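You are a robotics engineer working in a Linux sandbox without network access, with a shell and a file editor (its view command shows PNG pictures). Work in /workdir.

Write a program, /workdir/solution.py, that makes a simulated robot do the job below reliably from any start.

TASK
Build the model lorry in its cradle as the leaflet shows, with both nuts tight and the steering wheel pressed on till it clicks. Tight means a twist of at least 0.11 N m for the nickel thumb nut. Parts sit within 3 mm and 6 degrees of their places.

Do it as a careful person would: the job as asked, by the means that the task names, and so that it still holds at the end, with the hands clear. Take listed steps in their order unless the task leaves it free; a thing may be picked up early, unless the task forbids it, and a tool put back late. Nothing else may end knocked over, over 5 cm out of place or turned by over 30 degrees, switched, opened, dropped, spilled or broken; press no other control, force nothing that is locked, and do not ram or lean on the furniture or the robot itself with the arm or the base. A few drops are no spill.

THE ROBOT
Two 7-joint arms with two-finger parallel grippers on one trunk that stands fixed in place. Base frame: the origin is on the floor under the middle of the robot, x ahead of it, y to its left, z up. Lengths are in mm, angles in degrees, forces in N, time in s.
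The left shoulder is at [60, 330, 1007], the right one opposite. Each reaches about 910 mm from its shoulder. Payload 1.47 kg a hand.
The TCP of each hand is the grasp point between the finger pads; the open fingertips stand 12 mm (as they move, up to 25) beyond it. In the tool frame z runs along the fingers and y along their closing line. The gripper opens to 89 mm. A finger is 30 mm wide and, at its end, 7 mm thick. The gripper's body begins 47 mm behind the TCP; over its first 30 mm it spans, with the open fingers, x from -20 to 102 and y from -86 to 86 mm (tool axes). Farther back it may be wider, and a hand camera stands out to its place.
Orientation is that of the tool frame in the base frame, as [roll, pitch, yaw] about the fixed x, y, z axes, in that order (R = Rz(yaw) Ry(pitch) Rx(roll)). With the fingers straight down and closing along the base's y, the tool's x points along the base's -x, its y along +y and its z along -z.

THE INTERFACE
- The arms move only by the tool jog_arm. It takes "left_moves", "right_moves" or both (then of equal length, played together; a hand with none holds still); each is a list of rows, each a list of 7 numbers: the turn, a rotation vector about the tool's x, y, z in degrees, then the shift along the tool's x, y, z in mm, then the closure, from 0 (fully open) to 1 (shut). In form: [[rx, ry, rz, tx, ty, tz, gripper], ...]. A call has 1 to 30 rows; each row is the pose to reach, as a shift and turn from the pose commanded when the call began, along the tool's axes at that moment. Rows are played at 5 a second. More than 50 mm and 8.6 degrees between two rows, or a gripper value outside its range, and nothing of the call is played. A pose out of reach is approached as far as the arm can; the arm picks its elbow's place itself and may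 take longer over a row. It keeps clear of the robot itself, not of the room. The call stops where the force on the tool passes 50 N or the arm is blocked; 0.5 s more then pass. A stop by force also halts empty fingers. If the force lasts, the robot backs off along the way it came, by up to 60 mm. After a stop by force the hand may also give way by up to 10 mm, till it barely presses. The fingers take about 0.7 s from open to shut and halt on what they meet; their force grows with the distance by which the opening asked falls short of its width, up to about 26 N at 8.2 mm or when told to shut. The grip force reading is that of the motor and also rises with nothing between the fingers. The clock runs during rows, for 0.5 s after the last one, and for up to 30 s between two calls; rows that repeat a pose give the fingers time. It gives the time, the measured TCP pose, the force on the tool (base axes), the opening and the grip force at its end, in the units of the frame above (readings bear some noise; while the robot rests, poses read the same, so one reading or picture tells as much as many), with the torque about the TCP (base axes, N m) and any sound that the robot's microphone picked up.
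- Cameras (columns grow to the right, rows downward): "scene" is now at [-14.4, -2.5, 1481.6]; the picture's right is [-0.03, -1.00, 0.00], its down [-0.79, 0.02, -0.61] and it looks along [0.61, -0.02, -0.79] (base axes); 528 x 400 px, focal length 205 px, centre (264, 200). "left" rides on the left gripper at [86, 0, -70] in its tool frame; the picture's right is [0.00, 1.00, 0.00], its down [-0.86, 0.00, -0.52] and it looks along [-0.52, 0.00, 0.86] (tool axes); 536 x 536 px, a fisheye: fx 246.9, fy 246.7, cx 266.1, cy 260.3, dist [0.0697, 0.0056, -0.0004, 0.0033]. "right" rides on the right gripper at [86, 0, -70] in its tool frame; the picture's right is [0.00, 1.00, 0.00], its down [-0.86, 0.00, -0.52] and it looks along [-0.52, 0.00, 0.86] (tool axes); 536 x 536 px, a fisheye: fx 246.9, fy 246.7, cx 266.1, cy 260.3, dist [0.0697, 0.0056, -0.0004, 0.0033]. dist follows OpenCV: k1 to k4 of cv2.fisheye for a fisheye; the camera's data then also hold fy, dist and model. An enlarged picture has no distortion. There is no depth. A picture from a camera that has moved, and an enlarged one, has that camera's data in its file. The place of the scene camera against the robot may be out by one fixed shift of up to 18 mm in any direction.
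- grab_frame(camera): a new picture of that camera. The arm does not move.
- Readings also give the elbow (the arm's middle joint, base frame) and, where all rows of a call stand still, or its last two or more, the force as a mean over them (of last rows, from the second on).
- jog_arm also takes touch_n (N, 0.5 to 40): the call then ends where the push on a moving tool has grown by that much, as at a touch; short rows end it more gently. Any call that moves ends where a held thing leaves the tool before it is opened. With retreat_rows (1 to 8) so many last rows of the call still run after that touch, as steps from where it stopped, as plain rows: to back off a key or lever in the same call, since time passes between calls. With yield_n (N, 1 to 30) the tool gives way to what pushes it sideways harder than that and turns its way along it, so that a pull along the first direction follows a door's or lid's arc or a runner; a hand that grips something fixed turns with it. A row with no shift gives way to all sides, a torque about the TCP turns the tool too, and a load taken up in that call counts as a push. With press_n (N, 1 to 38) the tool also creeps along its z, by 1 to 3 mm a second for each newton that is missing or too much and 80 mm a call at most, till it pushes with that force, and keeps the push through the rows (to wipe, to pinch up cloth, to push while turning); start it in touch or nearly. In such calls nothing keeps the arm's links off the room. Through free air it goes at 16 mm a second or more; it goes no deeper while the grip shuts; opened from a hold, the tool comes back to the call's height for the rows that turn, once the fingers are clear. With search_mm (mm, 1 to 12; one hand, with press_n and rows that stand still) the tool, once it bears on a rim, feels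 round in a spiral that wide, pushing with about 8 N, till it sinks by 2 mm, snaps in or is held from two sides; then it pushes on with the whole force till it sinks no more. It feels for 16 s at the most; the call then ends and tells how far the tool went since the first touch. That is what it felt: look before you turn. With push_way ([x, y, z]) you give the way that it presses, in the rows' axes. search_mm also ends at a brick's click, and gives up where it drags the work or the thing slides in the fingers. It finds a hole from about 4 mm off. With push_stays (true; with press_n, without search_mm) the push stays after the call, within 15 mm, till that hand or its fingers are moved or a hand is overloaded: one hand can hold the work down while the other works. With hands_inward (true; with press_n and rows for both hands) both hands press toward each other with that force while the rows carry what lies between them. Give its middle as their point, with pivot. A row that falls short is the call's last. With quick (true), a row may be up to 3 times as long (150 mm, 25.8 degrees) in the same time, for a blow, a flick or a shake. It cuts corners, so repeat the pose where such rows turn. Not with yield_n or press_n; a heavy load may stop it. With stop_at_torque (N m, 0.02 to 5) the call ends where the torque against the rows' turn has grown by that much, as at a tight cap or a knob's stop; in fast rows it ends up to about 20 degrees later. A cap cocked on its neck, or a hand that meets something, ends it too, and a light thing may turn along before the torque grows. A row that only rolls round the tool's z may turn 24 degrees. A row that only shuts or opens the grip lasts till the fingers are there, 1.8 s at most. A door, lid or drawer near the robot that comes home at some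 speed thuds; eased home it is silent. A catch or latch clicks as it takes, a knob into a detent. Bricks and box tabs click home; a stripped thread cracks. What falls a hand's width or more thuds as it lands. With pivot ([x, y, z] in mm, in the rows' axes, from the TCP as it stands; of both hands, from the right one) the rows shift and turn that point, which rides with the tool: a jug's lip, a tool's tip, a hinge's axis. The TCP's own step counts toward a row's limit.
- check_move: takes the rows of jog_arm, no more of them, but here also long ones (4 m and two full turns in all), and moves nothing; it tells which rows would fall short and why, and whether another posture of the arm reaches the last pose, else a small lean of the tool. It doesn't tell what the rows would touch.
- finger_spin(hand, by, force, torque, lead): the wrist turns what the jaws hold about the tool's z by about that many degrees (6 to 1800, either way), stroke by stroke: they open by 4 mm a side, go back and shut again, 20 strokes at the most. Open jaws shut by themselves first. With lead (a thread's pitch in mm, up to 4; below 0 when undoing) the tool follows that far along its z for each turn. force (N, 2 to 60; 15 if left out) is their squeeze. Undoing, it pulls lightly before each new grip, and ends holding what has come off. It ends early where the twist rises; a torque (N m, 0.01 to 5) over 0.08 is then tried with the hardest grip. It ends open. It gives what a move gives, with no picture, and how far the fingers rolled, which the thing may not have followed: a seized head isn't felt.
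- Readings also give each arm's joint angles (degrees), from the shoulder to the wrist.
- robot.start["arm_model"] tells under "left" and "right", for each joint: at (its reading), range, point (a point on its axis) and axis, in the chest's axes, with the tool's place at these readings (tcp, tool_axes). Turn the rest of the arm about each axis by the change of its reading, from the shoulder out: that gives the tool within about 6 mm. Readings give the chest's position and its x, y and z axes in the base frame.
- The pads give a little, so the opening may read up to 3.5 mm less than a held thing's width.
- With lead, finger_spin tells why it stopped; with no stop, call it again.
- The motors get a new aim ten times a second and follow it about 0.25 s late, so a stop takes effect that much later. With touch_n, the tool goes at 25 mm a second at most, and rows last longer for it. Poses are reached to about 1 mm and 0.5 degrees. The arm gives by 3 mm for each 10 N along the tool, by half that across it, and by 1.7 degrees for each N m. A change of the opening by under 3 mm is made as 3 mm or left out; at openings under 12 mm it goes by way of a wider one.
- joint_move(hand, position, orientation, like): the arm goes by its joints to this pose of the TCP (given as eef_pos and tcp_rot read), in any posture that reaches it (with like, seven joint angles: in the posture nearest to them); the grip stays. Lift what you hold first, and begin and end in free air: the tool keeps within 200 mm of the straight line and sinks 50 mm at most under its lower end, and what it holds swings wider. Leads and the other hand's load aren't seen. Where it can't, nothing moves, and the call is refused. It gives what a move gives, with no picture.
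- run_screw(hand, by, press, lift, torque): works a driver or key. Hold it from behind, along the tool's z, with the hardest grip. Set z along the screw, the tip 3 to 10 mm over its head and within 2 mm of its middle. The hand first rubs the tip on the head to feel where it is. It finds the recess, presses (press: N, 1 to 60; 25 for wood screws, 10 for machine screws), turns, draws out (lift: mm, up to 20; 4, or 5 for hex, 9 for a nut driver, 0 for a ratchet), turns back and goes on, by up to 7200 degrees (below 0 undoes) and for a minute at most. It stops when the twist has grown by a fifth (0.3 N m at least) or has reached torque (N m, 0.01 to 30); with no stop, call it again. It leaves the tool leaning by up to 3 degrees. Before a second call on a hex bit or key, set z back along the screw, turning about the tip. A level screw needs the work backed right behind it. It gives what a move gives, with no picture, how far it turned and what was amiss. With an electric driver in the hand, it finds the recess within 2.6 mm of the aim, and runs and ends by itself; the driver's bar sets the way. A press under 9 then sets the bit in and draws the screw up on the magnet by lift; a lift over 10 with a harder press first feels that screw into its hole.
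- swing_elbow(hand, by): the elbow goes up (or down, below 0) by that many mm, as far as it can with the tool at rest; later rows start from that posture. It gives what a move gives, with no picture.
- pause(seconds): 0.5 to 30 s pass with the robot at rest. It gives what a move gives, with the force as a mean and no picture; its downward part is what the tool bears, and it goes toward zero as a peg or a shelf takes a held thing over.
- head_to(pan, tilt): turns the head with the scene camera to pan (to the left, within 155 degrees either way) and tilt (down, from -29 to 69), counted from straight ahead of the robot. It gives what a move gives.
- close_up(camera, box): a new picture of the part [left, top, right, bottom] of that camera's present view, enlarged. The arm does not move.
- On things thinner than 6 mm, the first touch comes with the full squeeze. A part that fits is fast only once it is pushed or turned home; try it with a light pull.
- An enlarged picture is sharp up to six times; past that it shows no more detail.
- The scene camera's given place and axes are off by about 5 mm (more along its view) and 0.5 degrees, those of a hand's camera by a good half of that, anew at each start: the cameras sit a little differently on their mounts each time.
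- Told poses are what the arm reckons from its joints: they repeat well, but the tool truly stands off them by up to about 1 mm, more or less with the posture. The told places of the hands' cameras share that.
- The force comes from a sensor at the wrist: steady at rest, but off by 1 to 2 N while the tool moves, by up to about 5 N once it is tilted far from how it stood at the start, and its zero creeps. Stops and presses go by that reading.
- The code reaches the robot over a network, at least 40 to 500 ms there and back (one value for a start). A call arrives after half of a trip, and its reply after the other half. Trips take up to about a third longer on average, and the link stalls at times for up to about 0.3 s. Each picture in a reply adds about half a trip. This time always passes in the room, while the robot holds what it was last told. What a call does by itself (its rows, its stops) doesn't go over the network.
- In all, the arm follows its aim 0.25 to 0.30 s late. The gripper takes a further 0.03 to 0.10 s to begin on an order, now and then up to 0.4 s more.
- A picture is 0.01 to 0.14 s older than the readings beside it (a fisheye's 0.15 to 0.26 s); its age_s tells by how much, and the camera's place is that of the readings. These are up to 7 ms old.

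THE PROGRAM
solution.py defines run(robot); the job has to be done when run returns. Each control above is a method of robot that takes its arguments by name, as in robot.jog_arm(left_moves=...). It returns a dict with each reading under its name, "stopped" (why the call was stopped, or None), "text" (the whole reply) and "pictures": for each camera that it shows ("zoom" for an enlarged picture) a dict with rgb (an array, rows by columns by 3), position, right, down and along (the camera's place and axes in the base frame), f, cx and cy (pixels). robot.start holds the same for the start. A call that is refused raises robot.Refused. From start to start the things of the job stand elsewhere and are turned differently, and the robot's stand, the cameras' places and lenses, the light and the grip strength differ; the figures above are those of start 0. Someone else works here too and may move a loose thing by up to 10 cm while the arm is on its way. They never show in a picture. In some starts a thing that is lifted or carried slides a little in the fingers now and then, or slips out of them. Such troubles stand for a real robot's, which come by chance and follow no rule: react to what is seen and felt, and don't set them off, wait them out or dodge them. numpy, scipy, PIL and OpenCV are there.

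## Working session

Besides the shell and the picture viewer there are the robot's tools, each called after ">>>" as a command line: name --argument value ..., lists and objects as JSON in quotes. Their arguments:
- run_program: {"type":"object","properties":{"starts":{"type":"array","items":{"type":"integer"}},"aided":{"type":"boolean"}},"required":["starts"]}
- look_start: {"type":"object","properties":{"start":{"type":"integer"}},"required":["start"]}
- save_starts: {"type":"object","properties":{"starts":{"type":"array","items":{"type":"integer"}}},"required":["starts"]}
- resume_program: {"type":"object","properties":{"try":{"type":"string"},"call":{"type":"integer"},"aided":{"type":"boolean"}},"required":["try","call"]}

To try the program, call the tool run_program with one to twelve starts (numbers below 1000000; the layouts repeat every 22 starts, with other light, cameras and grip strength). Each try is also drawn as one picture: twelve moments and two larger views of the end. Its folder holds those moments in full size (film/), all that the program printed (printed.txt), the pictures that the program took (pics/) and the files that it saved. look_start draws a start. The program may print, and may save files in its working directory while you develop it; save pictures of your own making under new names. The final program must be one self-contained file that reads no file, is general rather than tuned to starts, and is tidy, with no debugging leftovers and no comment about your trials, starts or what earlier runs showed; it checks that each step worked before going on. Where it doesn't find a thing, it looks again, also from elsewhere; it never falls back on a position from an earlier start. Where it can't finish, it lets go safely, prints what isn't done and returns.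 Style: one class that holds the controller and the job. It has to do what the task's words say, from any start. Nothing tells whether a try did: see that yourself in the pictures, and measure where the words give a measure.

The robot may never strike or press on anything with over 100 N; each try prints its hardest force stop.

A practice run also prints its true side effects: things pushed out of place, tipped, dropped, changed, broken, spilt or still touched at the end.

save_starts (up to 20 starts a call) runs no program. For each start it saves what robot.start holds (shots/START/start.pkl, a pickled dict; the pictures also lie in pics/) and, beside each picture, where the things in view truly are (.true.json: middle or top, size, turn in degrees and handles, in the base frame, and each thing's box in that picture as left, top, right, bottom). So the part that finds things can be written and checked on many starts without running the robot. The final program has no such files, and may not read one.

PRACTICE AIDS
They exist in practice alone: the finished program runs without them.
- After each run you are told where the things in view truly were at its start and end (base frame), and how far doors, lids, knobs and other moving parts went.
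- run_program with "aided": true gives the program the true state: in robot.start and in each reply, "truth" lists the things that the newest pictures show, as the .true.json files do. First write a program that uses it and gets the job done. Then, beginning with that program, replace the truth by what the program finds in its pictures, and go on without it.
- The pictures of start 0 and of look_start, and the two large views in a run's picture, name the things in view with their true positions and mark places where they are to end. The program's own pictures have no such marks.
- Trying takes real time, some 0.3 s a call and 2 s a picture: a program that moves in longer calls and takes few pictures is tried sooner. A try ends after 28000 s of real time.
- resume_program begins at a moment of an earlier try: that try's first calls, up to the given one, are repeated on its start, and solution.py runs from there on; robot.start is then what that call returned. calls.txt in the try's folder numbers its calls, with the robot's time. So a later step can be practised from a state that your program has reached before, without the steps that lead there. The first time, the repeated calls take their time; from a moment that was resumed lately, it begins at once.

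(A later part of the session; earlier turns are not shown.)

```bash
cd /workdir && cat src/7_job.py | sed -n 1,360p
```

```text
    # ------------------------------------------------------------ planning

    def plan(self, thing, goals, start=None, roughly=False):
        """The best hand and hold to bring a thing from where it is (or from start) to one of the goals, or None."""
        kind, start = thing.kind, thing.pose if start is None else start
        if kind.holds is None:
            kind.holds = [holds for frame, width in kind.pinches for holds in holds_of(kind, frame, width)]
        choices = kind.holds + (slanted_holds(kind, start) if roughly else [])
        around, own = np.vstack([self.cloud(thing), self.others]), thinned(kind.shape.cloud, kind.middle)
        ends = (start @ kind.alike, combined(np.array(goals), kind.alike))
        clouds = [thinned(around[around[:, 2] > moved(T, own)[:, 2].min() - 25], moved(T, kind.middle))
                  for T in (start, np.mean(goals, axis=0))]
        clouds[0] -= 0.8 * UP  # the fingertips may come down close to what the thing lies on
        tilts = [[tilt_of(-poses[:, :3, :3] @ holds.turn[:3, 2]) for poses in ends] for holds in choices]
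        bounds = [holds.costs.min() + (source.min() + target.min()) / 12 for holds, (source, target) in zip(choices, tilts)]
        best = None
        for number, hand in itertools.product(np.argsort(bounds), HANDS):
            limit = 30 if best is None else best.cost - 0.05
            usable = [np.flatnonzero(tilt < min(MOST_TILT, tilt.min() + 35)) for tilt in tilts[number]]
            if bounds[number] >= limit or not all(map(len, usable)):
                continue
            found = self.best_hold(hand, choices[number], [poses[i] for poses, i in zip(ends, usable)], [*clouds, own], limit)
            if found is not None:
                best, (goal, turn) = found, divmod(usable[1][found.target], len(kind.alike))
                vars(best).update(thing=thing, goals=goals, goal=goal, turn=kind.alike[turn], roughly=roughly)
        LOG('plan', kind.name, best and (best.hand, 'c%.1f w%d' % (best.cost, best.width), 'tip', moved(best.grip, (0, 0, tip_of(best.width))), angles_of(best.source @ best.grip), angles_of(goals[best.goal] @ best.turn @ best.grip), 'goal %d room %.1f' % (best.goal, best.room)))
        return best

    def best_hold(self, hand, holds, ends, clouds, limit):
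        """Of holds that point one way, the best under a limit of cost for one of the poses at each end, or None."""
        width, grips = holds.width, np.repeat([holds.turn], len(holds.places), axis=0)
        grips[:, :3, 3] = holds.places
        if any(stretch_of(self.shoulder[hand], poses @ grips[0]).min() > 720 for poses in ends):
            return None
        boxes, sides = hand_boxes(width, opening_for(width)), []
        for poses, cloud in zip(ends, clouds):
            tools = poses @ grips[:, None]
            room = np.minimum(3 * (lowest_of(tools, boxes) - self.level) - 1.5, 20)
            sides.append((tools, strain_of(self.shoulder[hand], tools), room, boxes, cloud))
        tools, strains = sides[0][:2]
        strains += abs(wrap(heading(tools[..., :3, 0]) - heading(self.tool(hand)[:3, 0]))) / 300
        for failed in self.failed_holds:
            strains += 2.0 * (np.linalg.norm((tools - failed) @ (20, 0, 20, 1), axis=-1) < 12)
        sides.append((grips[:, None], 0, np.full((len(grips), 1), 3.5), hand_boxes(*[opening_for(width)] * 2), clouds[2]))
        found = cheapest(holds.costs + 0.5 * (hand != self.busy_hand), sides, limit)
        if found is None:
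            return None
        cost, hold, (source, target, _) = found
        return SimpleNamespace(cost=cost, hand=hand, width=width, grip=grips[hold], source=ends[0][source], target=target,
                               room=clearance(tools[hold, source], boxes, clouds[0]), shallow=holds.insets[hold] < 3)

    def free_spots(self, thing, near):
        """Places of the table with room for the thing, the handiest first."""
        room = cKDTree(np.vstack([self.cloud(thing), self.others])[:, :2]).query(self.free_top[:, :2])[0] - thing.kind.size / 2
        reach = np.linalg.norm(self.free_top[:, :2] - self.shoulder[self.nearest_hand(near)][:2], axis=1)
        costs = np.linalg.norm(self.free_top - near, axis=1) + abs(reach - 500) - 4 * np.minimum(room, 65)
        spots = []
        for spot in self.free_top[np.argsort(costs)][room[np.argsort(costs)] > min(15, room.max() - 15)]:
            if len(spots) < 6 and all(np.linalg.norm(spot - other) > 70 for other in spots):
                spots.append(spot)
        return spots

    def plan_removal(self, thing, ways, spots):
        """A plan to put the thing on one of the spots, tilted in one of the ways and headed anyhow, or None."""
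        for spot in spots:
            plan = self.plan(thing, [over(spot, thing.kind, T, 4) for T in combined(turns(UP, range(0, 360, 45)), ways)], roughly=True)
            if plan is not None:
                return plan
        return None

    def onward_cost(self, thing, start, routes):
        """The cost of bringing a thing from start to a goal of the first route that there is a hold for."""
        for number, goals in enumerate(routes):
            plan = self.plan(thing, goals, start)
            if plan is not None:
                return plan.cost + 5 * number
        return np.inf

    def plan_stopover(self, thing, routes):
        """A plan to put the thing on a free spot, or None.

        It is to stand there upright, or else lie there as it does now, so that another hold takes it on by one of
        the routes. Failing that, it is to be more upright than it is, or at least to lie in the open.
        """
        kind, spots = thing.kind, self.free_spots(thing, (thing.pose[:3, 3] + routes[0][0][:3, 3]) / 2)
        board = kind in BOARDS
        for upright, spot in itertools.product((True, False)[board:], spots):
            places = rests = stands = [flat(*spot, yaw) for yaw in np.arange(0, 1 if kind.spin is UP else kind.period, 45)]
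            if not upright:
                places = [over(spot, kind, T, 4) for T in turns(UP, range(0, 180 if board else 360, 45)) @ thing.pose]
                rests = [over(spot, kind, levelled(kind, T), 0) for T in places]
            if self.plan(thing, places, roughly=True) is not None:
                costs = [self.onward_cost(thing, T, routes + [stands] * (not upright and not board)) for T in rests]
                places = [T for T, cost in zip(places, costs) if cost < min(costs) + 2]
                plan = self.plan(thing, places, roughly=True) if places else None
                if plan is not None:
                    return plan
        spots = spots[self.searches % 3:] or spots
        for tilt in np.arange(20, (tilt_of(thing.pose[:3, 2]) - 24) * (not board), 14):
            ways = np.concatenate([turns(axis, (tilt, -tilt)) for axis in (AHEAD, LEFT)])[:1 if kind.spin is UP else 4]
            plan = self.plan_removal(thing, ways, spots[:2])
            if plan is not None:
                return plan
        return self.plan_removal(thing, thing.pose[None], [spot for spot in spots if gap_between(flat(*spot), thing.pose)[0] > 50])

    def plan_drag(self, thing):
        """A hand, its pose with the shut fingertips on top of a thing, and a shift towards the open; or None."""
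        points, middle = moved(thing.pose, thing.kind.shape.cloud[::3]), moved(thing.pose, thing.kind.middle)
        around, spot = thinned(np.vstack([self.cloud(thing), self.others]), middle), self.free_spots(thing, middle)[0]
        obstacles = cKDTree(around[around[:, 2] > points[:, 2].min() + 2, :2])

        def merit(shift):
            gaps = np.minimum(obstacles.query(points[:, :2] + np.outer((0.3, 0.6, 1), shift[:2])[:, None])[0], 30)
            return gaps.mean() + gaps.min(1).mean() - radius_of(middle + shift - spot) / 20

        tops = [max(points[radius_of(points - point) < 4], key=lambda near: near[2]) for point in points[::len(points) // 30 + 1]]
        ways = list(itertools.product(tops, range(0, 360, 30), (-40, -20, 0, 20, 40)))
        tools = np.array([[tool_pose(top + 2 * UP, yaw, lean) @ flat(15 * np.sign(lean), 0, -tip_of(0))] for top, yaw, lean in ways])
        costs = np.array([radius_of(top - middle) / 8 for top, _, _ in ways])
        for shift in sorted(45 * turns(UP, range(0, 360, 15))[:, :3, 0], key=merit)[:-6:-1]:
            for hand in sorted(HANDS, key=lambda hand: hand != self.nearest_hand(middle)):
                sides = [(poses, strain_of(self.shoulder[hand], poses) / 3, np.full((len(ways), 1), 20.0), hand_boxes(0, 0), around)
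                         for poses in (tools, flat(*shift / 2) @ tools, flat(*shift) @ tools)]
                found = cheapest(costs, sides, 30)
                if found is not None:
                    LOG('drag', hand, shift, found[0], ways[found[1]])
                    return hand, tools[found[1], 0], shift
        return None

    # ------------------------------------------------------------ looking closely

    def screens(self, near, *without):
        """The things round a pose that may hide what is being fitted."""
        return [(thing.kind.shape, thing.pose) for thing in self.things_but(self.held, *without)
                if gap_between(thing.pose, near)[0] < 180]

    def portrait(self, hand, thing):
        return self.picture(hand, moved(thing.pose, thing.kind.middle), min(thing.kind.size + 35, 190))

    def refit(self, thing, view):
        """Correct the place and heading of a loose thing; tells whether it is seen well enough for that."""
        kind, screens = thing.kind, self.screens(thing.pose, thing)
        view = weighed(view, kind, self.things_but(thing))
        upright = tilt_of(thing.pose[:3, 2]) < 1
        turn, fits = 0 if upright and kind.spin is UP else 6, []
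        places = (thing.pose, outline_match(view, view.evidence, kind.shape, thing.pose, 22)[1])
        guesses = [search(kind.shape, T @ flat(yaw=way), [view], (6, 6, 0, 0, 0, turn), screens, 0.8)[0]
                   for T in places for way in (HALF_TURN if upright and kind.period == 360 else (0,))]
        for T in (thing.pose, *guesses):
            T, _ = refine(kind.shape, T, [view], (2, 2, 0.3, 0, 0, turn / 2), screens, 0.35)
            T, score = refine(kind.shape, T, [view], (1, 1, 0.3, 0, 0, turn / 4), screens, 0.15)
            fits.append((T, score * (outline_match(view, view.evidence, kind.shape, T, 0)[0] + 0.3)))
        T, score = max(fits, key=lambda fit: fit[1])
        SHOW('refit ' + kind.name, view, [(kind.shape, T)], [f[1] for f in fits], T[:3, 3] - thing.pose[:3, 3], wrap(yaw_of(T) - yaw_of(thing.pose)))
        seen = score > (0.42 * kind.clarity if thing.untouched and kind not in BOARDS else 0.24)
        if seen:
            thing.pose = flat(z=thing.pose[2, 3] - T[2, 3]) @ T
        return seen

    def look_in_hand(self, hand, view=None, doubt=False):
        """Correct where the held thing sits in the fingers, in case it has slid; tells whether it is seen there."""
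        thing = self.held
        thing.pose = self.tool(hand) @ inverse(thing.grip)
        if view is None or thing.kind.size < 35:
            view = self.portrait(hand, thing)
        close, shape, before = seen_from(view, view.tool), thing.kind.shape, inverse(thing.grip)

        def amount(T):
            return visible_edges(shape, T, close, most=9000).weight.sum() + 1e-9

        def fit(reaches, play):
            T = before
            for reach in reaches:
                T, _ = search(shape, T, [close], reach, pitch=0.2 + reach[0] / 12)
            for grain in (0.2, 0.12):
                T, score = refine(shape, T, [close], (max(play, 0.5), 0.3, play, 0.05, play, 0.05), grain=grain)
            return T, score * np.sqrt(min(amount(T) / amount(before), 1))

        edge_on = thing.kind in BOARDS and thing.width < 3  # only the jaws' width tells much of it then
        T, score = fit([], 0.25)
        best = score
        LOG('   kept', round(score, 2))
        for margin, reaches, play in () if edge_on else SLIDES:
            other, other_score = fit(reaches, play)
            merit = other_score - margin * (0.7 if doubt else 1)
            if merit > best and apparent_gap(shape, before, other, close) > 1:
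                T, score, best = other, other_score, merit
                LOG('   apparent', round(apparent_gap(shape, before, T, close), 2), 'SLID')
        SHOW('hand ' + thing.kind.name, close, [(shape, T)], [score], (T - before)[:3, 3], turn_of(T @ thing.grip))
        seen = score > 0.25 and has_its_colour(close, thing.kind, T)
        if seen:
            thing.grip, thing.pose = inverse(T), view.tool @ T
        return seen or edge_on

    def guides_of(self, step):
        return [thing for kind in step.guides for thing in self.of_kind(kind) if thing.done or kind in (CRADLE, HOLDER)]

    def seat_pose(self, step, seat):
        return self.guides_of(step)[0].pose @ seat

    def goals_of(self, step):
        return [self.seat_pose(step, seat) for seat in step.seats]

    def look_at_lorry(self, step, views):
        """Correct the pose of the step's guides and of all that is built on them."""
        guides = self.guides_of(step)
        frame = guides[0].pose
        shape = merged([(thing.kind.shape, inverse(frame) @ thing.pose) for thing in guides])
        screens, rise = self.screens(frame, *guides), float(guides[0].kind is not HOLDER)
        T, _ = search(shape, frame, views, (3, 3, rise, 0, 0, 2), screens)
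        T, _ = refine(shape, T, views, (1.5, 1.5, rise, 0, 0, 1), screens, 0.2)
        T, score = refine(shape, T, views, (1, 1, rise / 2, 0.1, 0.1, 0.5), screens, 0.12)
        SHOW('lorry', views[-1], [(shape, T)], score, (T - frame)[:3, 3], turn_of(T @ inverse(frame)), screens=screens)
        if score > 0.25:
            shift = flat(*T[:3, 3], yaw_of(T)) @ inverse(frame)
            for thing in self.things:
                if thing is guides[0] or (thing.seat is not None and RANK[thing.kind.name] > RANK[guides[0].kind.name]):
                    thing.pose = shift @ thing.pose

    def fit_on_seat(self, thing, goal, views):
        """Fit a thing at or a little over a goal; gives its pose and the score."""
        shape, screens, fits = thing.kind.shape, self.screens(goal, thing), []
        for guess in (goal, thing.pose, flat(z=3) @ goal, flat(z=6) @ goal):
            T, _ = refine(shape, guess, views, (1.5, 1.5, 1.5, 1.5, 1.5, 1.5), screens, 0.3)
            fits.append(refine(shape, T, views, (1, 1, 1, 1, 1, 1), screens, 0.15))
        T, score = max(fits[0], *((T, score - 0.03) for T, score in fits[1:]), key=lambda fit: fit[1])
        SHOW('placed ' + thing.kind.name, views[-1], [(shape, T)], [f[1] for f in fits], screens=screens)
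        return T, score

    def seen_on_seat(self, step, thing, seat, hand, height=0.0):
        """Look, in doubt from three places, whether a thing is on its seat or that high over it; None if it is not seen."""
        kind, start, wide, close = thing.kind, self.tool(hand), [], []
        aside = (thing.pose if kind in BOARDS else start)[:3, 1] * (1, 1, 0)
        off_plane = aside @ (start @ CAMERA_MOUNT - thing.pose)[:3, 3]
        for side in np.array([0, 55, -75]) * np.copysign(1, off_plane):
            if side:
                self.travel(hand, self.raised_clear(hand, flat(*side * aside) @ start @ flat(-20)))
            wide.append(self.picture(hand, moved(thing.pose, kind.middle), 150))
            close.append(self.portrait(hand, thing) if kind.size < 35 else wide[-1])
            self.look_at_lorry(step, wide)
            goal = flat(z=height) @ self.seat_pose(step, seat)
            T, score = self.fit_on_seat(thing, goal, close)
            edge_on = kind in BOARDS and abs(off_plane + side) < 35
            if score > SURE * kind.clarity and sits(kind, T, goal) and not edge_on:
                break
        if score < SEEN * kind.clarity:
            return None
        thing.pose = T
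        return bool(sits(kind, T, goal))

    def settle(self, step, thing, seat):
        """Note that a thing is on its seat, and done unless it has to be fastened."""
        thing.pose = flat(*thing.pose[:2, 3], self.seat_pose(step, seat)[2, 3], yaw_of(thing.pose))
        thing.seat, thing.done = seat, not step.rest

    def inspect(self, steps):
        """Look whether the things of the steps that are not fastened still sit on their seats."""
        for step in steps:
            for thing in self.of_kind(step.kind):
                if thing.done and not step.rest:
                    hand, middle = self.nearest_hand(thing.pose[:3, 3]), moved(thing.pose, thing.kind.middle)
                    self.travel(hand, self.raised_clear(hand, tool_pose(middle + 75 * UP, self.bearing(hand, middle))))
                    if not self.seen_on_seat(step, thing, thing.seat, hand):
                        self.forget(thing)
                        raise Setback("the %s has been knocked off its seat" % thing.kind.name)

    # ------------------------------------------------------------ picking and placing

    def approach(self, plan):
        """Look at the plan's thing from close by; gives the plan for the thing as it is seen there."""
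        thing = plan.thing
        for _ in range(3):
            hand, aim = plan.hand, plan.source @ plan.grip
            post, opening = flat(*45 * way_out(aim)) @ aim, min(max(plan.width + 24, 50), FULL_OPENING)
            if plan.width < 3:
                aside = np.sign(aim[:3, 1] @ (self.shoulder[hand] - aim[:3, 3]))
                post, opening = flat(z=25) @ aim @ flat(-20, 60 * aside), opening_for(plan.width)
            self.failed_holds.append(aim)  # it stays listed if the arm does not get there
            self.travel(hand, self.raised_clear(hand, post, opening), opening)
            self.failed_holds.pop()
            if not self.refit(thing, self.portrait(hand, thing)):
                with_holder = self.in_holder(thing) and thing.untouched
                self.forget(thing, *filter(self.in_holder, self.things * with_holder), *self.of_kind(HOLDER) * with_holder)
                raise Setback("the %s is not where it was" % thing.kind.name)
            plan = self.plan(thing, plan.goals, roughly=plan.roughly)
            if plan is None:
                raise Setback("no hold suits the " + thing.kind.name)
            if plan.hand == hand and np.less(gap_between(aim, plan.source @ plan.grip), (25, 25)).all():
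                break
        return plan

    def pick(self, plan):
        """Take the plan's thing; gives the plan as it was carried out."""
        if plan.hand == self.busy_hand and abs(self.winding(plan.hand)) > 100:
            self.unwind(plan.hand)
        plan = self.approach(plan)
        thing, hand, aim = plan.thing, plan.hand, plan.source @ plan.grip
        lowest, way = lowest_of(aim, hand_boxes(plan.width, plan.width)), way_out(aim)
        lift = min(moved(thing.pose, thing.kind.shape.corners)[:, 2].max() + 8 - lowest, 45)
        opening = min(opening_for(plan.width) + np.clip(plan.room - 3, 0, 6), FULL_OPENING)
        self.travel(hand, flat(*lift * way) @ aim, opening)
        thing.untouched, self.likely_poses = False, [thing.pose, *plan.goals]
        arrived = self.follow(hand, [flat(*6 * way) @ aim], touch_n=3)
        if arrived and plan.shallow:
            self.follow(hand, [flat(z=-4) @ aim], step=1, touch_n=1.5)
        elif arrived:
            self.follow(hand, [aim], step=3, touch_n=3)
        short = (self.tool(hand) - aim)[:3, 3]
        arrived = radius_of(short) < 3 and short[2] < (1.2 if plan.shallow else 3)
        if arrived:
            self.set_jaws(hand, max(plan.width - 10, 0))
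        if not arrived or not max(plan.width - 4, 0.7) < self.width(hand) < plan.width + 2.5:
            self.set_jaws(hand, opening)
            self.follow(hand, [flat(*lift * way) @ aim])
            self.failed_holds.append(aim)
            self.forget(thing)
            raise Setback("the fingers %s the %s" % ("missed" if arrived else "met something beside", thing.kind.name))
        shift = (inverse(self.tool(hand)) @ plan.source - inverse(plan.grip))[:3, 3]
        LOG('grasp', shift, turn_of(inverse(self.tool(hand)) @ plan.source @ plan.grip), self.width(hand))
        thing.grip, thing.width, self.held = plan.grip @ flat(-shift[0], 0, -shift[2]), self.width(hand), thing
        return plan

    def load(self, hand):
        """The upward force and the tilting torque on a hand at rest."""
        return np.r_[self.readings[hand + "_force"][2], self.readings[hand + "_ft_torque"][:2]]

    def descend(self, hand, height, unloaded):
        """Go straight down to a height, easing past light catches; gives the way that is left and the push there."""
        push = 0
        for turn in range(24):
            tool = self.tool(hand)
            if tool[2, 3] < height + 0.6:
                break
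            if turn % 4 == 0:
                self.follow(hand, [flat(z=height - tool[2, 3]) @ tool], step=1, touch_n=2)
                continue
            self.play(hand, [flat(z=-1) @ tool] * 3)
            push, *torque = self.load(hand) - unloaded
            LOG('step', round(self.tool(hand)[2, 3] - height, 1), round(push, 1), np.round(torque, 2))
            if push > 3 or np.linalg.norm(torque) > 0.13:
                break
        return self.tool(hand)[2, 3] - height, push

    def lower(self, hand, goal):
        """Feel the way down to a pose, trying a step to each side where it catches; gives the way that is left."""
        unloaded, offset = self.load(hand), (goal - self.tool(hand))[:2, 3]
        sides = sorted(itertools.product(range(-2, 3), repeat=2), key=lambda side: np.linalg.norm(side - offset))
        here, tried, least = (0, 0), [], np.inf
        for _ in range(16):
            left, push = self.descend(hand, goal[2, 3], unloaded)
            if left < least - 0.7:
                least, tried = left, []
            tried.append(here)
            untried = [side for side in sides[:4 if least < 2 else 7] if side not in tried]
            if left < 0.9 or not untried:
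                break
            self.play(hand, [flat(*np.subtract(untried[0], here), 1 + max(push, 0) / 2.5) @ self.tool(hand)] * 2)
            here = untried[0]
            LOG('side', here, round(left, 1))
```

```bash
cd /workdir && grep -n "found\|cradle" runs/060_start120/log.txt | head -40; python3 dev/ev.py 060_start120 | head -70
```

```text
1:cradle [ 429.47 -304.31  736.25] 90.23240669858306 0.38289112482340465
55:found bonnet [ 466.65 -143.53  739.58] 57.5 0.84
56:found load bed [ 295.79 -658.08  739.58] 166.2 0.82
57:found chassis [ 287.13 -379.66  739.58] 71.0 0.78
58:found roof [ 537.18 -257.35  739.58] 88.6 0.77
59:found cab [ 562.17 -379.49  739.58] 2.0 0.7
60:found seat [423.51 -39.94 739.58] -94.2 0.69
61:found nut [248.54 -97.22 739.58] 0.0 0.69
62:found wheel set [321.79 -92.58 739.58] 94.8 0.66
63:found nut [ 570.38 -315.71  739.58] 0.1 0.66
64:found radiator [521.16 -72.31 739.58] 36.3 0.65
65:found wheel set [309.67 -17.94 739.58] 49.7 0.61
66:found wheel set [ 301.9  -235.06  739.58] 90.2 0.59
67:found board holder [ 498.18 -564.29  739.58] 101.9 0.57
1441:982 joint_move REFUSED it found no way there; nothing moved
1442:SETBACK joint_move was refused (it found no way there; nothing moved)
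0 cradle [429.47 -304.31 736.25] 90.23240669858306 0.38289112482340465
33 cal 0.47
36 cal 0.47
39 cal 0.48
42 cal 0.54
48 cal right [-0.26 -0.39 -1.82 0.04 0.09 -0.17 431.46 -304.57 90.09] 739.5800918428104 rms [0.23 0.11 0.36]
53 cal 0.61
56 cal 0.63
59 cal 0.64
62 cal 0.68
62 cal left [0.31 1.68 -3.04 -0.27 -0.04 0.08 431.49 -304.09 90.14] 739.5800918428104 rms [0.15 0.15 0.3]
62 found bonnet [466.65 -143.53 739.58] 57.5 0.84
62 found load bed [295.79 -658.08 739.58] 166.2 0.82
62 found chassis [287.13 -379.66 739.58] 71.0 0.78
62 found roof [537.18 -257.35 739.58] 88.6 0.77
62 found cab [562.17 -379.49 739.58] 2.0 0.7
62 found seat [423.51 -39.94 739.58] -94.2 0.69
62 found nut [248.54 -97.22 739.58] 0.0 0.69
62 found wheel set [321.79 -92.58 739.58] 94.8 0.66
62 found nut [570.38 -315.71 739.58] 0.1 0.66
62 found radiator [521.16 -72.31 739.58] 36.3 0.65
62 found wheel set [309.67 -17.94 739.58] 49.7 0.61
62 found wheel set [301.9 -235.06 739.58] 90.2 0.59
62 found board holder [498.18 -564.29 739.58] 101.9 0.57
62 holder ways [[0.43, 0.37, 0.32, 0.18], [0.54, 0.43, 0.53, 0.47]]
62 plan wheel set (left, c2.4 w4, tip, [0, 0, 12.22], [0.2, -0, 0], [0.09, -0, 0], goal 0 room 20.0) (+2)
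65 refit wheel set [0.77 0.77 0.77] [0.08 -0.95 -0.03] 0.12
65 plan wheel set (left, c2.2 w4, tip, [0, 0, 12.22], [4.95, 0, 0], [0.09, -0, 0], goal 0 room 20.0) 
71 grasp [-0.93 -1.35 -0.42]
73 kept 0.55
76 kept 0.57
79 down -0.3
81 placed wheel set [0.66 0.65 0.53 0.4]
81 sits [1.16 -0.31 0.22] [-0 0.4 -0.05] aside 1.3 rise 0.4
81 sits [1.16 -0.31 0.22] [-0 0.4 -0.05] aside 1.3 rise 0.4
81 plan wheel set (right, c3.1 w4, tip, [0, 0, 12.22], [0.2, -0, 0], [0.14, -0, 0], goal 0 room 20.0) (+1)
86 refit wheel set [0.63 0.63 0.63] [0.18 -0.71 -0.48] 0.13
86 plan wheel set (right, c2.0 w4, tip, [0, 0, 12.22], [-40.16, 0, 0], [0.14, -0, 0], goal 0 room 20.0) 
92 grasp [-0.33 0.59 0.98]
94 kept 0.41
97 kept 0.4
100 down -0.0
102 placed wheel set [0.55 0.55 0.41 0.33]
105 placed wheel set [0.52 0.52 0.38 0.25]
108 placed wheel set [0.53 0.53 0.53 0.25]
108 sits [-0.57 -0.4 -0.48] [0.02 -0.27 0.25] aside 0.8 rise -0.4
108 plan wheel set (right, c2.4 w4, tip, [0, 0, 12.22], [0.2, -0, 0], [0.09, -0, 0], goal 0 room 20.0) 
111 refit wheel set [0.65 0.65 0.65] [-0.29 -0.28 -0.43] -0.04
111 plan wheel set (right, c2.4 w4, tip, [0, 0, 12.22], [0.16, 0, 0], [0.09, -0, 0], goal 0 room 20.0) 
117 grasp [-1.29 -0.16 -0.19]
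119 kept 0.44
122 kept 0.43
126 INJECT wheel set height 19.0 w 0.0
127 SETBACK the wheel set slipped out of the fingers
130 search wheel set [[439.45, -373.61, 759.25], [327.89, -341.45, 761.02]]
139 locate wheel set 0.55 [432.25 -373.84 768.01] 75.5
139 sits [-0.23 -0.79 -0.27] [0 -0.5 0.04] aside 0.9 rise -0.1
139 plan chassis (right, c4.2 w44, tip, [16, 0, 16], [70.96, 0, 0], [90.11, -0, 0], goal 0 room 20.0) 
142 refit chassis [0.71 0.71 0.56 0.71 0.56] [-0.53 -0.97 -0.49] -0.06
142 plan chassis (right, c4.1 w44, tip, [16, 0, 16], [70.9, 0, 0], [90.11, -0, 0], goal 0 room 20.0) 
148 grasp [-0.04 -0.13 -0.15]
151 INJECT chassis height 59.0 w 33.6
152 SETBACK the chassis slipped out of the fingers
155 search chassis [[321.1, -372.69, 755.28], [321.1, -372.83, 755.28], [322.26, -367.74, 749.3], [461.48, -290.42, 758.99]]
164 locate chassis 0.79 [320.76 -372.87 755.28] 0.0
164 sits [-68.21 110.69 -22] [0 -0 -14.92] aside 124.6 rise -22.0
167 placed wheel set [0.58 0.58 0.57 0.33]
170 placed wheel set [0.59 0.59 0.59 0.31]
170 sits [1.09 0.17 -0.73] [0.17 0.34 -0.08] aside 1.2 rise -0.5
170 sits [1.09 0.17 -0.73] [0.17 0.34 -0.08] aside 1.2 rise -0.5Traceback (most recent call last):
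  File "/workdir/dev/ev.py", line 20, in <module>
    print(n,l[:170])
    ~~~~~^^^^^^^^^^^
BrokenPipeError: [Errno 32] Broken pipe
```

```bash
cd /workdir && cat src/2_parts.py; cat dev/det0.py
```

```text
# ---------------------------------------------------------------- the kit
# Each thing has its origin in the middle of its underside; x points to the lorry's front.

AXLES = (68, -26, -69)
STUDS = (-22, -74)
PITCH = 12.7
THREAD = 0.8


def pin(x, y, z, height, radius=2.0):
    return turned(x, y, (z, radius), (z + height - 2.2, radius), (z + height, radius - 1))


def side_holes(places, half_width):
    return [(axes(circle(x, z, side * half_width, 2, 12), "xzy"), side * LEFT) for x, z in places for side in (-1, 1)]


def gabled(length, width, eaves, ridge_width, ridge):
    return [np.vstack([box(-length, length, -width, width, 0, eaves),
                       oblong(-length, length, -ridge_width, ridge_width, ridge)])]


def cradle_shape():
    base = np.vstack([oblong(-108, 108, -52, 52, 0, 2.5), oblong(-108, 108, -52, 52, 7.5, 2.5),
                      oblong(-105.6, 105.6, -49.6, 49.6, 10, 1.6)])
    chocks = mirrored([np.vstack([oblong(11, 20, 25, 44, 10), oblong(15, 20, 25, 44, 16)])], "x", "y")
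    solids = [base, *mirrored([box(108, 123, -9, 9, 0, 4)], "x"), *(s + x * AHEAD for s in chocks for x in AXLES)]
    return make_shape(solids, marks=[(oblong(0, 44, 37, 49, 10), UP)], spacing=1.5)


def holder_shape():
    base = np.vstack([*(oblong(-54.7, 54.7, -71.8, 71.8, z, 2) for z in (0, 3)), oblong(-53.7, 53.7, -70.8, 70.8, 4, 1.6)])
    cheeks = mirrored([box(-15.5, 15.5, 1.55, 4.85, 4, 11.7)], "y")
    return make_shape([base, *(cheek + y * LEFT for cheek in cheeks for y in (-54, -18, 18, 54))], spacing=1.5)


def wheel_set_shape():
    wheel = [turned(0, 0, (26, 16.5), (28.3, 18.85), (34.7, 18.85), (37, 16.5)), turned(0, 0, (23, 4), (26, 4))]
    solids = [*mirrored(wheel, "z"), turned(0, 0, (-23, 2), (23, 2))]
    return make_shape([axes(solid, "xzy") + 19 * UP for solid in solids])


def chassis_shape():
    prong = np.array([(x, y, z) for x, z in ((2.4, 9), (2.4, 2.5), (4.2, 0), (8.8, 0), (12.8, 9)) for y in (20.7, 22)])
    solids = [*mirrored([box(-101, 101, 20.7, 22, 9, 23)], "y"), box(-101, 101, -20.7, 20.7, 21.7, 23),
              *(solid + x * AHEAD for solid in mirrored([prong], "x", "y") for x in AXLES),
              turned(38, 0, (23, 3.5), (45, 3.5)), pin(38, 0, 45, 9), *(pin(x, 0, 23, 19, 2.5) for x in STUDS),
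              pin(60, 0, 23, 9), pin(80, 0, 23, 9), *mirrored([pin(19, 9, 23, 9), pin(95, 10, 23, 9)], "y")]
    holes = [(circle(PITCH * i, PITCH * j, z, 2, 12), normal) for z, normal in ((23, UP), (21.7, -UP))
             for i in range(-7, 8) for j in (-1, 0, 1) if j or i not in (-6, -2, 3, 5, 6)]
    return make_shape(solids, holes=holes + side_holes([(PITCH * i, 15.3) for i in range(-7, 8)], 22))


def bed_shape():
    post = [box(47.7, 55, 21.7, 29, 10, 26)]
    for inset in (0, 5):
        post += [box(43.1, 47.7, 28.5 - inset, 28.8 - inset, 10, 26), box(54.5 - inset, 54.8 - inset, 17.1, 21.7, 10, 26)]
    holes = [(circle(PITCH * i, PITCH * j, z, 2, 12), normal) for z, normal in ((10, UP), (8.5, -UP))
             for i in range(-3, 4) for j in (-1, 1)]
    holes += [(circle(x, 0, 10, 2.7, 12), UP) for x in (-26, 26)]
    bearers = mirrored([box(18, 34, -22, 22, 0, 8.5)], "x")
    return make_shape([box(-55, 55, -29, 29, 8.5, 10), *bearers, *mirrored(post, "x", "y")], holes=holes)


def nut_shape():
    holes = [(circle(0, 0, 10, 2.75, 16), UP), (circle(0, 0, 0, 2.75, 16), -UP)]
    return make_shape([turned(0, 0, (0, 9.35), (10, 9.35))], holes=holes, spacing=0.5)


def board_shape(length, columns):
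    plate = axes(np.vstack([oblong(-length, length, 0, 28, y, 1) for y in (-0.9, 0.9)]), "xzy")
    places = [(PITCH * i, 14 + PITCH * j) for i in range(-columns, columns + 1) for j in (-0.5, 0.5)]
    return make_shape([plate], holes=side_holes(places, 0.9), spacing=0.7)


def seat_shape():
    cushion = np.vstack([oblong(-6, 6, -16, 16, z, 2) for z in (0, 12.7)])
    back = np.vstack([oblong(-6, -2, -16, 16, 12.7, 1), oblong(-6, -2, -16, 16, 26, 1), oblong(-5, -3, -15, 15, 27)])
    holes = [(circle(0, y, z, 2.3, 16), normal) for y in (-9, 9) for z, normal in ((12.7, UP), (0, -UP))]
    return make_shape([cushion, back], holes=holes, spacing=0.6)


def bonnet_shape():
    slits = [(axes(oblong(x - 0.63, x + 0.63, 7.8, 19.9, 16 * side), "xzy"), side * LEFT)
             for x in range(-12, 13, 4) for side in (-1, 1)]
    return make_shape(gabled(19, 16, 23.7, 8, 31), marks=slits, spacing=0.8)


def radiator_shape():
    slits = [(axes(oblong(y - 0.83, y + 0.83, 3.9, 25.9, 5 * side), "yzx"), side * AHEAD)
             for y in np.arange(-13.5, 14, 3) for side in (-1, 1)]
    return make_shape([*gabled(5, 18, 27.9, 9, 35), turned(0, 0, (35, 2.6), (38.2, 2.6))], marks=slits, spacing=0.8)


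def steering_wheel_shape():
    solids = [turned(0, 0, (6.7, 9.43), (8.1, 9.43), (9, 8.7)), turned(0, 0, (0, 4.2), (6.7, 4.2))]
    return make_shape(solids, holes=[(circle(0, 0, 9, 7.4), UP), (circle(0, 0, 9, 2.5, 16), UP)], spacing=0.5)


def cab_shape():
    side = [box(-20, 20, 22.7, 24, 0, 32.2), box(-20, 20, 22.7, 24, 53, 58), *mirrored([box(15, 20, 22.7, 24, 32.2, 53)], "x")]
    end = [box(18.7, 20, -22.7, 22.7, 6, 39), box(18.7, 20, -22.7, 22.7, 53, 58), *mirrored([box(18.7, 20, 18, 22.7, 39, 53)], "y")]
    return make_shape(mirrored(side, "y") + mirrored(end, "x"), holes=side_holes([(PITCH * i, 16.3) for i in (-1, 0, 1)], 24))


def roof_shape():
    lid = np.vstack([*(oblong(-22, 22, -26, 26, z, 2.1) for z in (7.85, 12.15)),
                     *(oblong(-20.2, 20.2, -24.2, 24.2, z, 0.8) for z in (6, 14))])
    plug = np.vstack([box(-18.3, 18.3, -22.3, 22.3, 3, 6), oblong(-16.5, 16.5, -20.5, 20.5, 0)])
    return make_shape([lid, plug], spacing=0.8)


def turns(axis, angles, height=0.0):
    """Poses that turn a thing about an axis through the point at that height over its origin."""
    return np.array([flat(z=height) @ pose(turn=angle * axis) @ flat(z=-height) for angle in angles])


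def combined(first, second):
    return (first[:, None] @ second).reshape(-1, 4, 4)


def pinch(axis, width, height=0.0):
    """A way to hold a thing: a frame midway between two of its faces with y across them, and their distance."""
    return pose(height * UP, {"x": -90 * UP, "y": 0 * UP, "z": 90 * AHEAD}[axis]), width


def sides_of(shape):
    """The outward normals of the sides that a shape may rest on."""
    hull = ConvexHull(shape.corners)
    a, b, c = shape.corners[hull.simplices].transpose(1, 0, 2)
    normals = hull.equations[:, :3]
    areas = (normals @ normals.T > 0.9999) @ np.linalg.norm(np.cross(b - a, c - a), axis=1)
    return normals[areas > 0.05 * areas.max()]


def make_kind(name, shape, colour, pinches=(), count=1, period=180, flip=None, spin=None, clarity=1.0):
    """A kind of thing.

    period: the turn about z that leaves it as it was; flip, spin: axes about which a half turn or any turn does;
    clarity: how well its edges show, compared with those of painted things.
    """
    middle = np.array([0, 0, np.mean([shape.solids[0][:, 2].min(), shape.solids[0][:, 2].max()])])
    alike = turns(UP, np.arange(0, 360, period))
    if flip is not None:
        alike = combined(alike, turns(flip, HALF_TURN, middle[2]))
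    if spin is not None:
        alike = combined(alike, turns(spin, np.arange(-75, 91, 15), middle[2]))
    return SimpleNamespace(name=name, shape=shape, colour=colour, pinches=pinches, holds=None, count=count, period=period,
                           alike=alike, spin=spin, middle=middle, sides=sides_of(shape), clarity=clarity,
                           size=np.linalg.norm(np.ptp(shape.corners, axis=0)))


HALF_TURN = (0, 180)
CRADLE = make_kind("cradle", cradle_shape(), "wood", period=360)
HOLDER = make_kind("board holder", holder_shape(), "wood")
WHEEL_SET = make_kind("wheel set", wheel_set_shape(), "black", [pinch("x", 4), pinch("x", 37.7)], 3, spin=LEFT)
CHASSIS = make_kind("chassis", chassis_shape(), "purple", [pinch("y", 44), pinch("z", 14, 16)], period=360)
BED = make_kind("load bed", bed_shape(), "cream", [pinch("y", 58), pinch("z", 1.5, 9.25)])
NUT = make_kind("nut", nut_shape(), "nickel", [pinch("y", 19)], 2, flip=LEFT, spin=UP, clarity=0.7)
END_BOARD = make_kind("end board", board_shape(20.7, 1), "purple",
                      [pinch("y", 1.8), pinch("x", 41.4), pinch("z", 28, 14)], 2, flip=LEFT)
SIDE_BOARD = make_kind("side board", board_shape(46.6, 3), "purple", [pinch("y", 1.8), pinch("z", 28, 14)], 2, flip=LEFT)
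SEAT = make_kind("seat", seat_shape(), "red", [pinch("y", 32), pinch("x", 12)], period=360)
BONNET = make_kind("bonnet", bonnet_shape(), "teal", [pinch("y", 32), pinch("x", 38)])
RADIATOR = make_kind("radiator", radiator_shape(), "brass", [pinch("y", 36), pinch("x", 10)])
STEERING_WHEEL = make_kind("steering wheel", steering_wheel_shape(), "black", [pinch("y", 19), pinch("y", 8.4)], spin=UP)
CAB = make_kind("cab", cab_shape(), "cream", [pinch("y", 48), pinch("x", 40)])
ROOF = make_kind("roof", roof_shape(), "teal", [pinch("y", 52), pinch("x", 44)])
LOOSE = (HOLDER, WHEEL_SET, CHASSIS, BED, NUT, SEAT, BONNET, RADIATOR, STEERING_WHEEL, CAB, ROOF)
BOARDS = (END_BOARD, SIDE_BOARD)
BOARDS_IN_HOLDER = ((SIDE_BOARD, -54), (SIDE_BOARD, -18), (END_BOARD, 18), (END_BOARD, 54))


def make_step(kind, guides, seats, entry, rest=0.0):
    """seats: its places in the first guide's frame; entry, rest: how far above them it engages, and stands till fastened."""
    return SimpleNamespace(kind=kind, guides=guides, seats=seats, entry=entry, rest=rest)


FRONT = (CHASSIS, SEAT, BONNET, RADIATOR, STEERING_WHEEL)
LEAFLET = (
    make_step(WHEEL_SET, (CRADLE,), [flat(x, 0, 10) for x in AXLES], 7),
    make_step(CHASSIS, (CRADLE, WHEEL_SET), [flat(0, 0, 22)], 10),
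    make_step(BED, FRONT, [flat(-48, 0, 23)], 19),
    make_step(NUT, (BED,), [flat(x, 0, 10) for x in (-26, 26)], 10, rest=5.3),
    make_step(END_BOARD, (BED,), [flat(x, 0, 10, 90) for x in (-52.15, 52.15)], 16),
    make_step(SIDE_BOARD, (BED,), [flat(0, y, 10) for y in (-26.2, 26.2)], 16),
    make_step(SEAT, FRONT, [flat(19, 0, 23)], 9),
    make_step(BONNET, FRONT, [flat(70, 0, 23)], 9),
    make_step(RADIATOR, FRONT, [flat(95, 0, 23)], 31),
    make_step(STEERING_WHEEL, FRONT, [flat(38, 0, 45)], 9, rest=2),
    make_step(CAB, FRONT, [flat(29.9, 0, 17)], 31),
    make_step(ROOF, (CAB,), [flat(0, 0, 52)], 6),
)
RANK = {kind.name: number for number, kind in enumerate((CRADLE, *(step.kind for step in LEAFLET), HOLDER))}
from col0 import *
import time,collections
KINDS=[J.HOLDER,J.WHEEL_SET,J.CHASSIS,J.BED,J.NUT,J.SEAT,J.BONNET,J.RADIATOR,J.STEERING_WHEEL,J.CAB,J.ROOF]
for s in map(int,sys.argv[1:]):
    views,C=pickle.load(open(f'dev/survey{s}.pkl','rb')); t=time.time()
    F=[x for h,f,v in views for x in J.sightings(v,KINDS,C[2,3])]; t=time.time()-t
    TH=things(s); keep=[J.SimpleNamespace(kind=J.CRADLE,pose=C)]; out=[]; rest=[]
    for x in sorted(F,key=lambda x:-x.score):
        if any(J.overlap(x,k)>.3 for k in keep): continue
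        if sum(k.kind is x.kind for k in keep)>=x.kind.count: rest.append('%s %.2f(%.2f,%.2f)'%(x.kind.name[:5],x.score,*x.DEV)); continue
        keep.append(x); c=[(np.linalg.norm((T-x.pose)[:2,3]),J.wrap(J.yaw_of(T)-J.yaw_of(x.pose),x.kind.period)) for k,T in TH if k is x.kind]
        e=min(c) if c else (0,0)
        out.append('%s %.2f'%(x.kind.name[:5],x.score)+(' ERR %.0f %.0f'%e if e[0]>3 or (abs(e[1])>3 and x.kind.period>90) else ''))
    print(s,'%.1fs'%t,len(keep),', '.join(out),'| REST',rest[:4])
```

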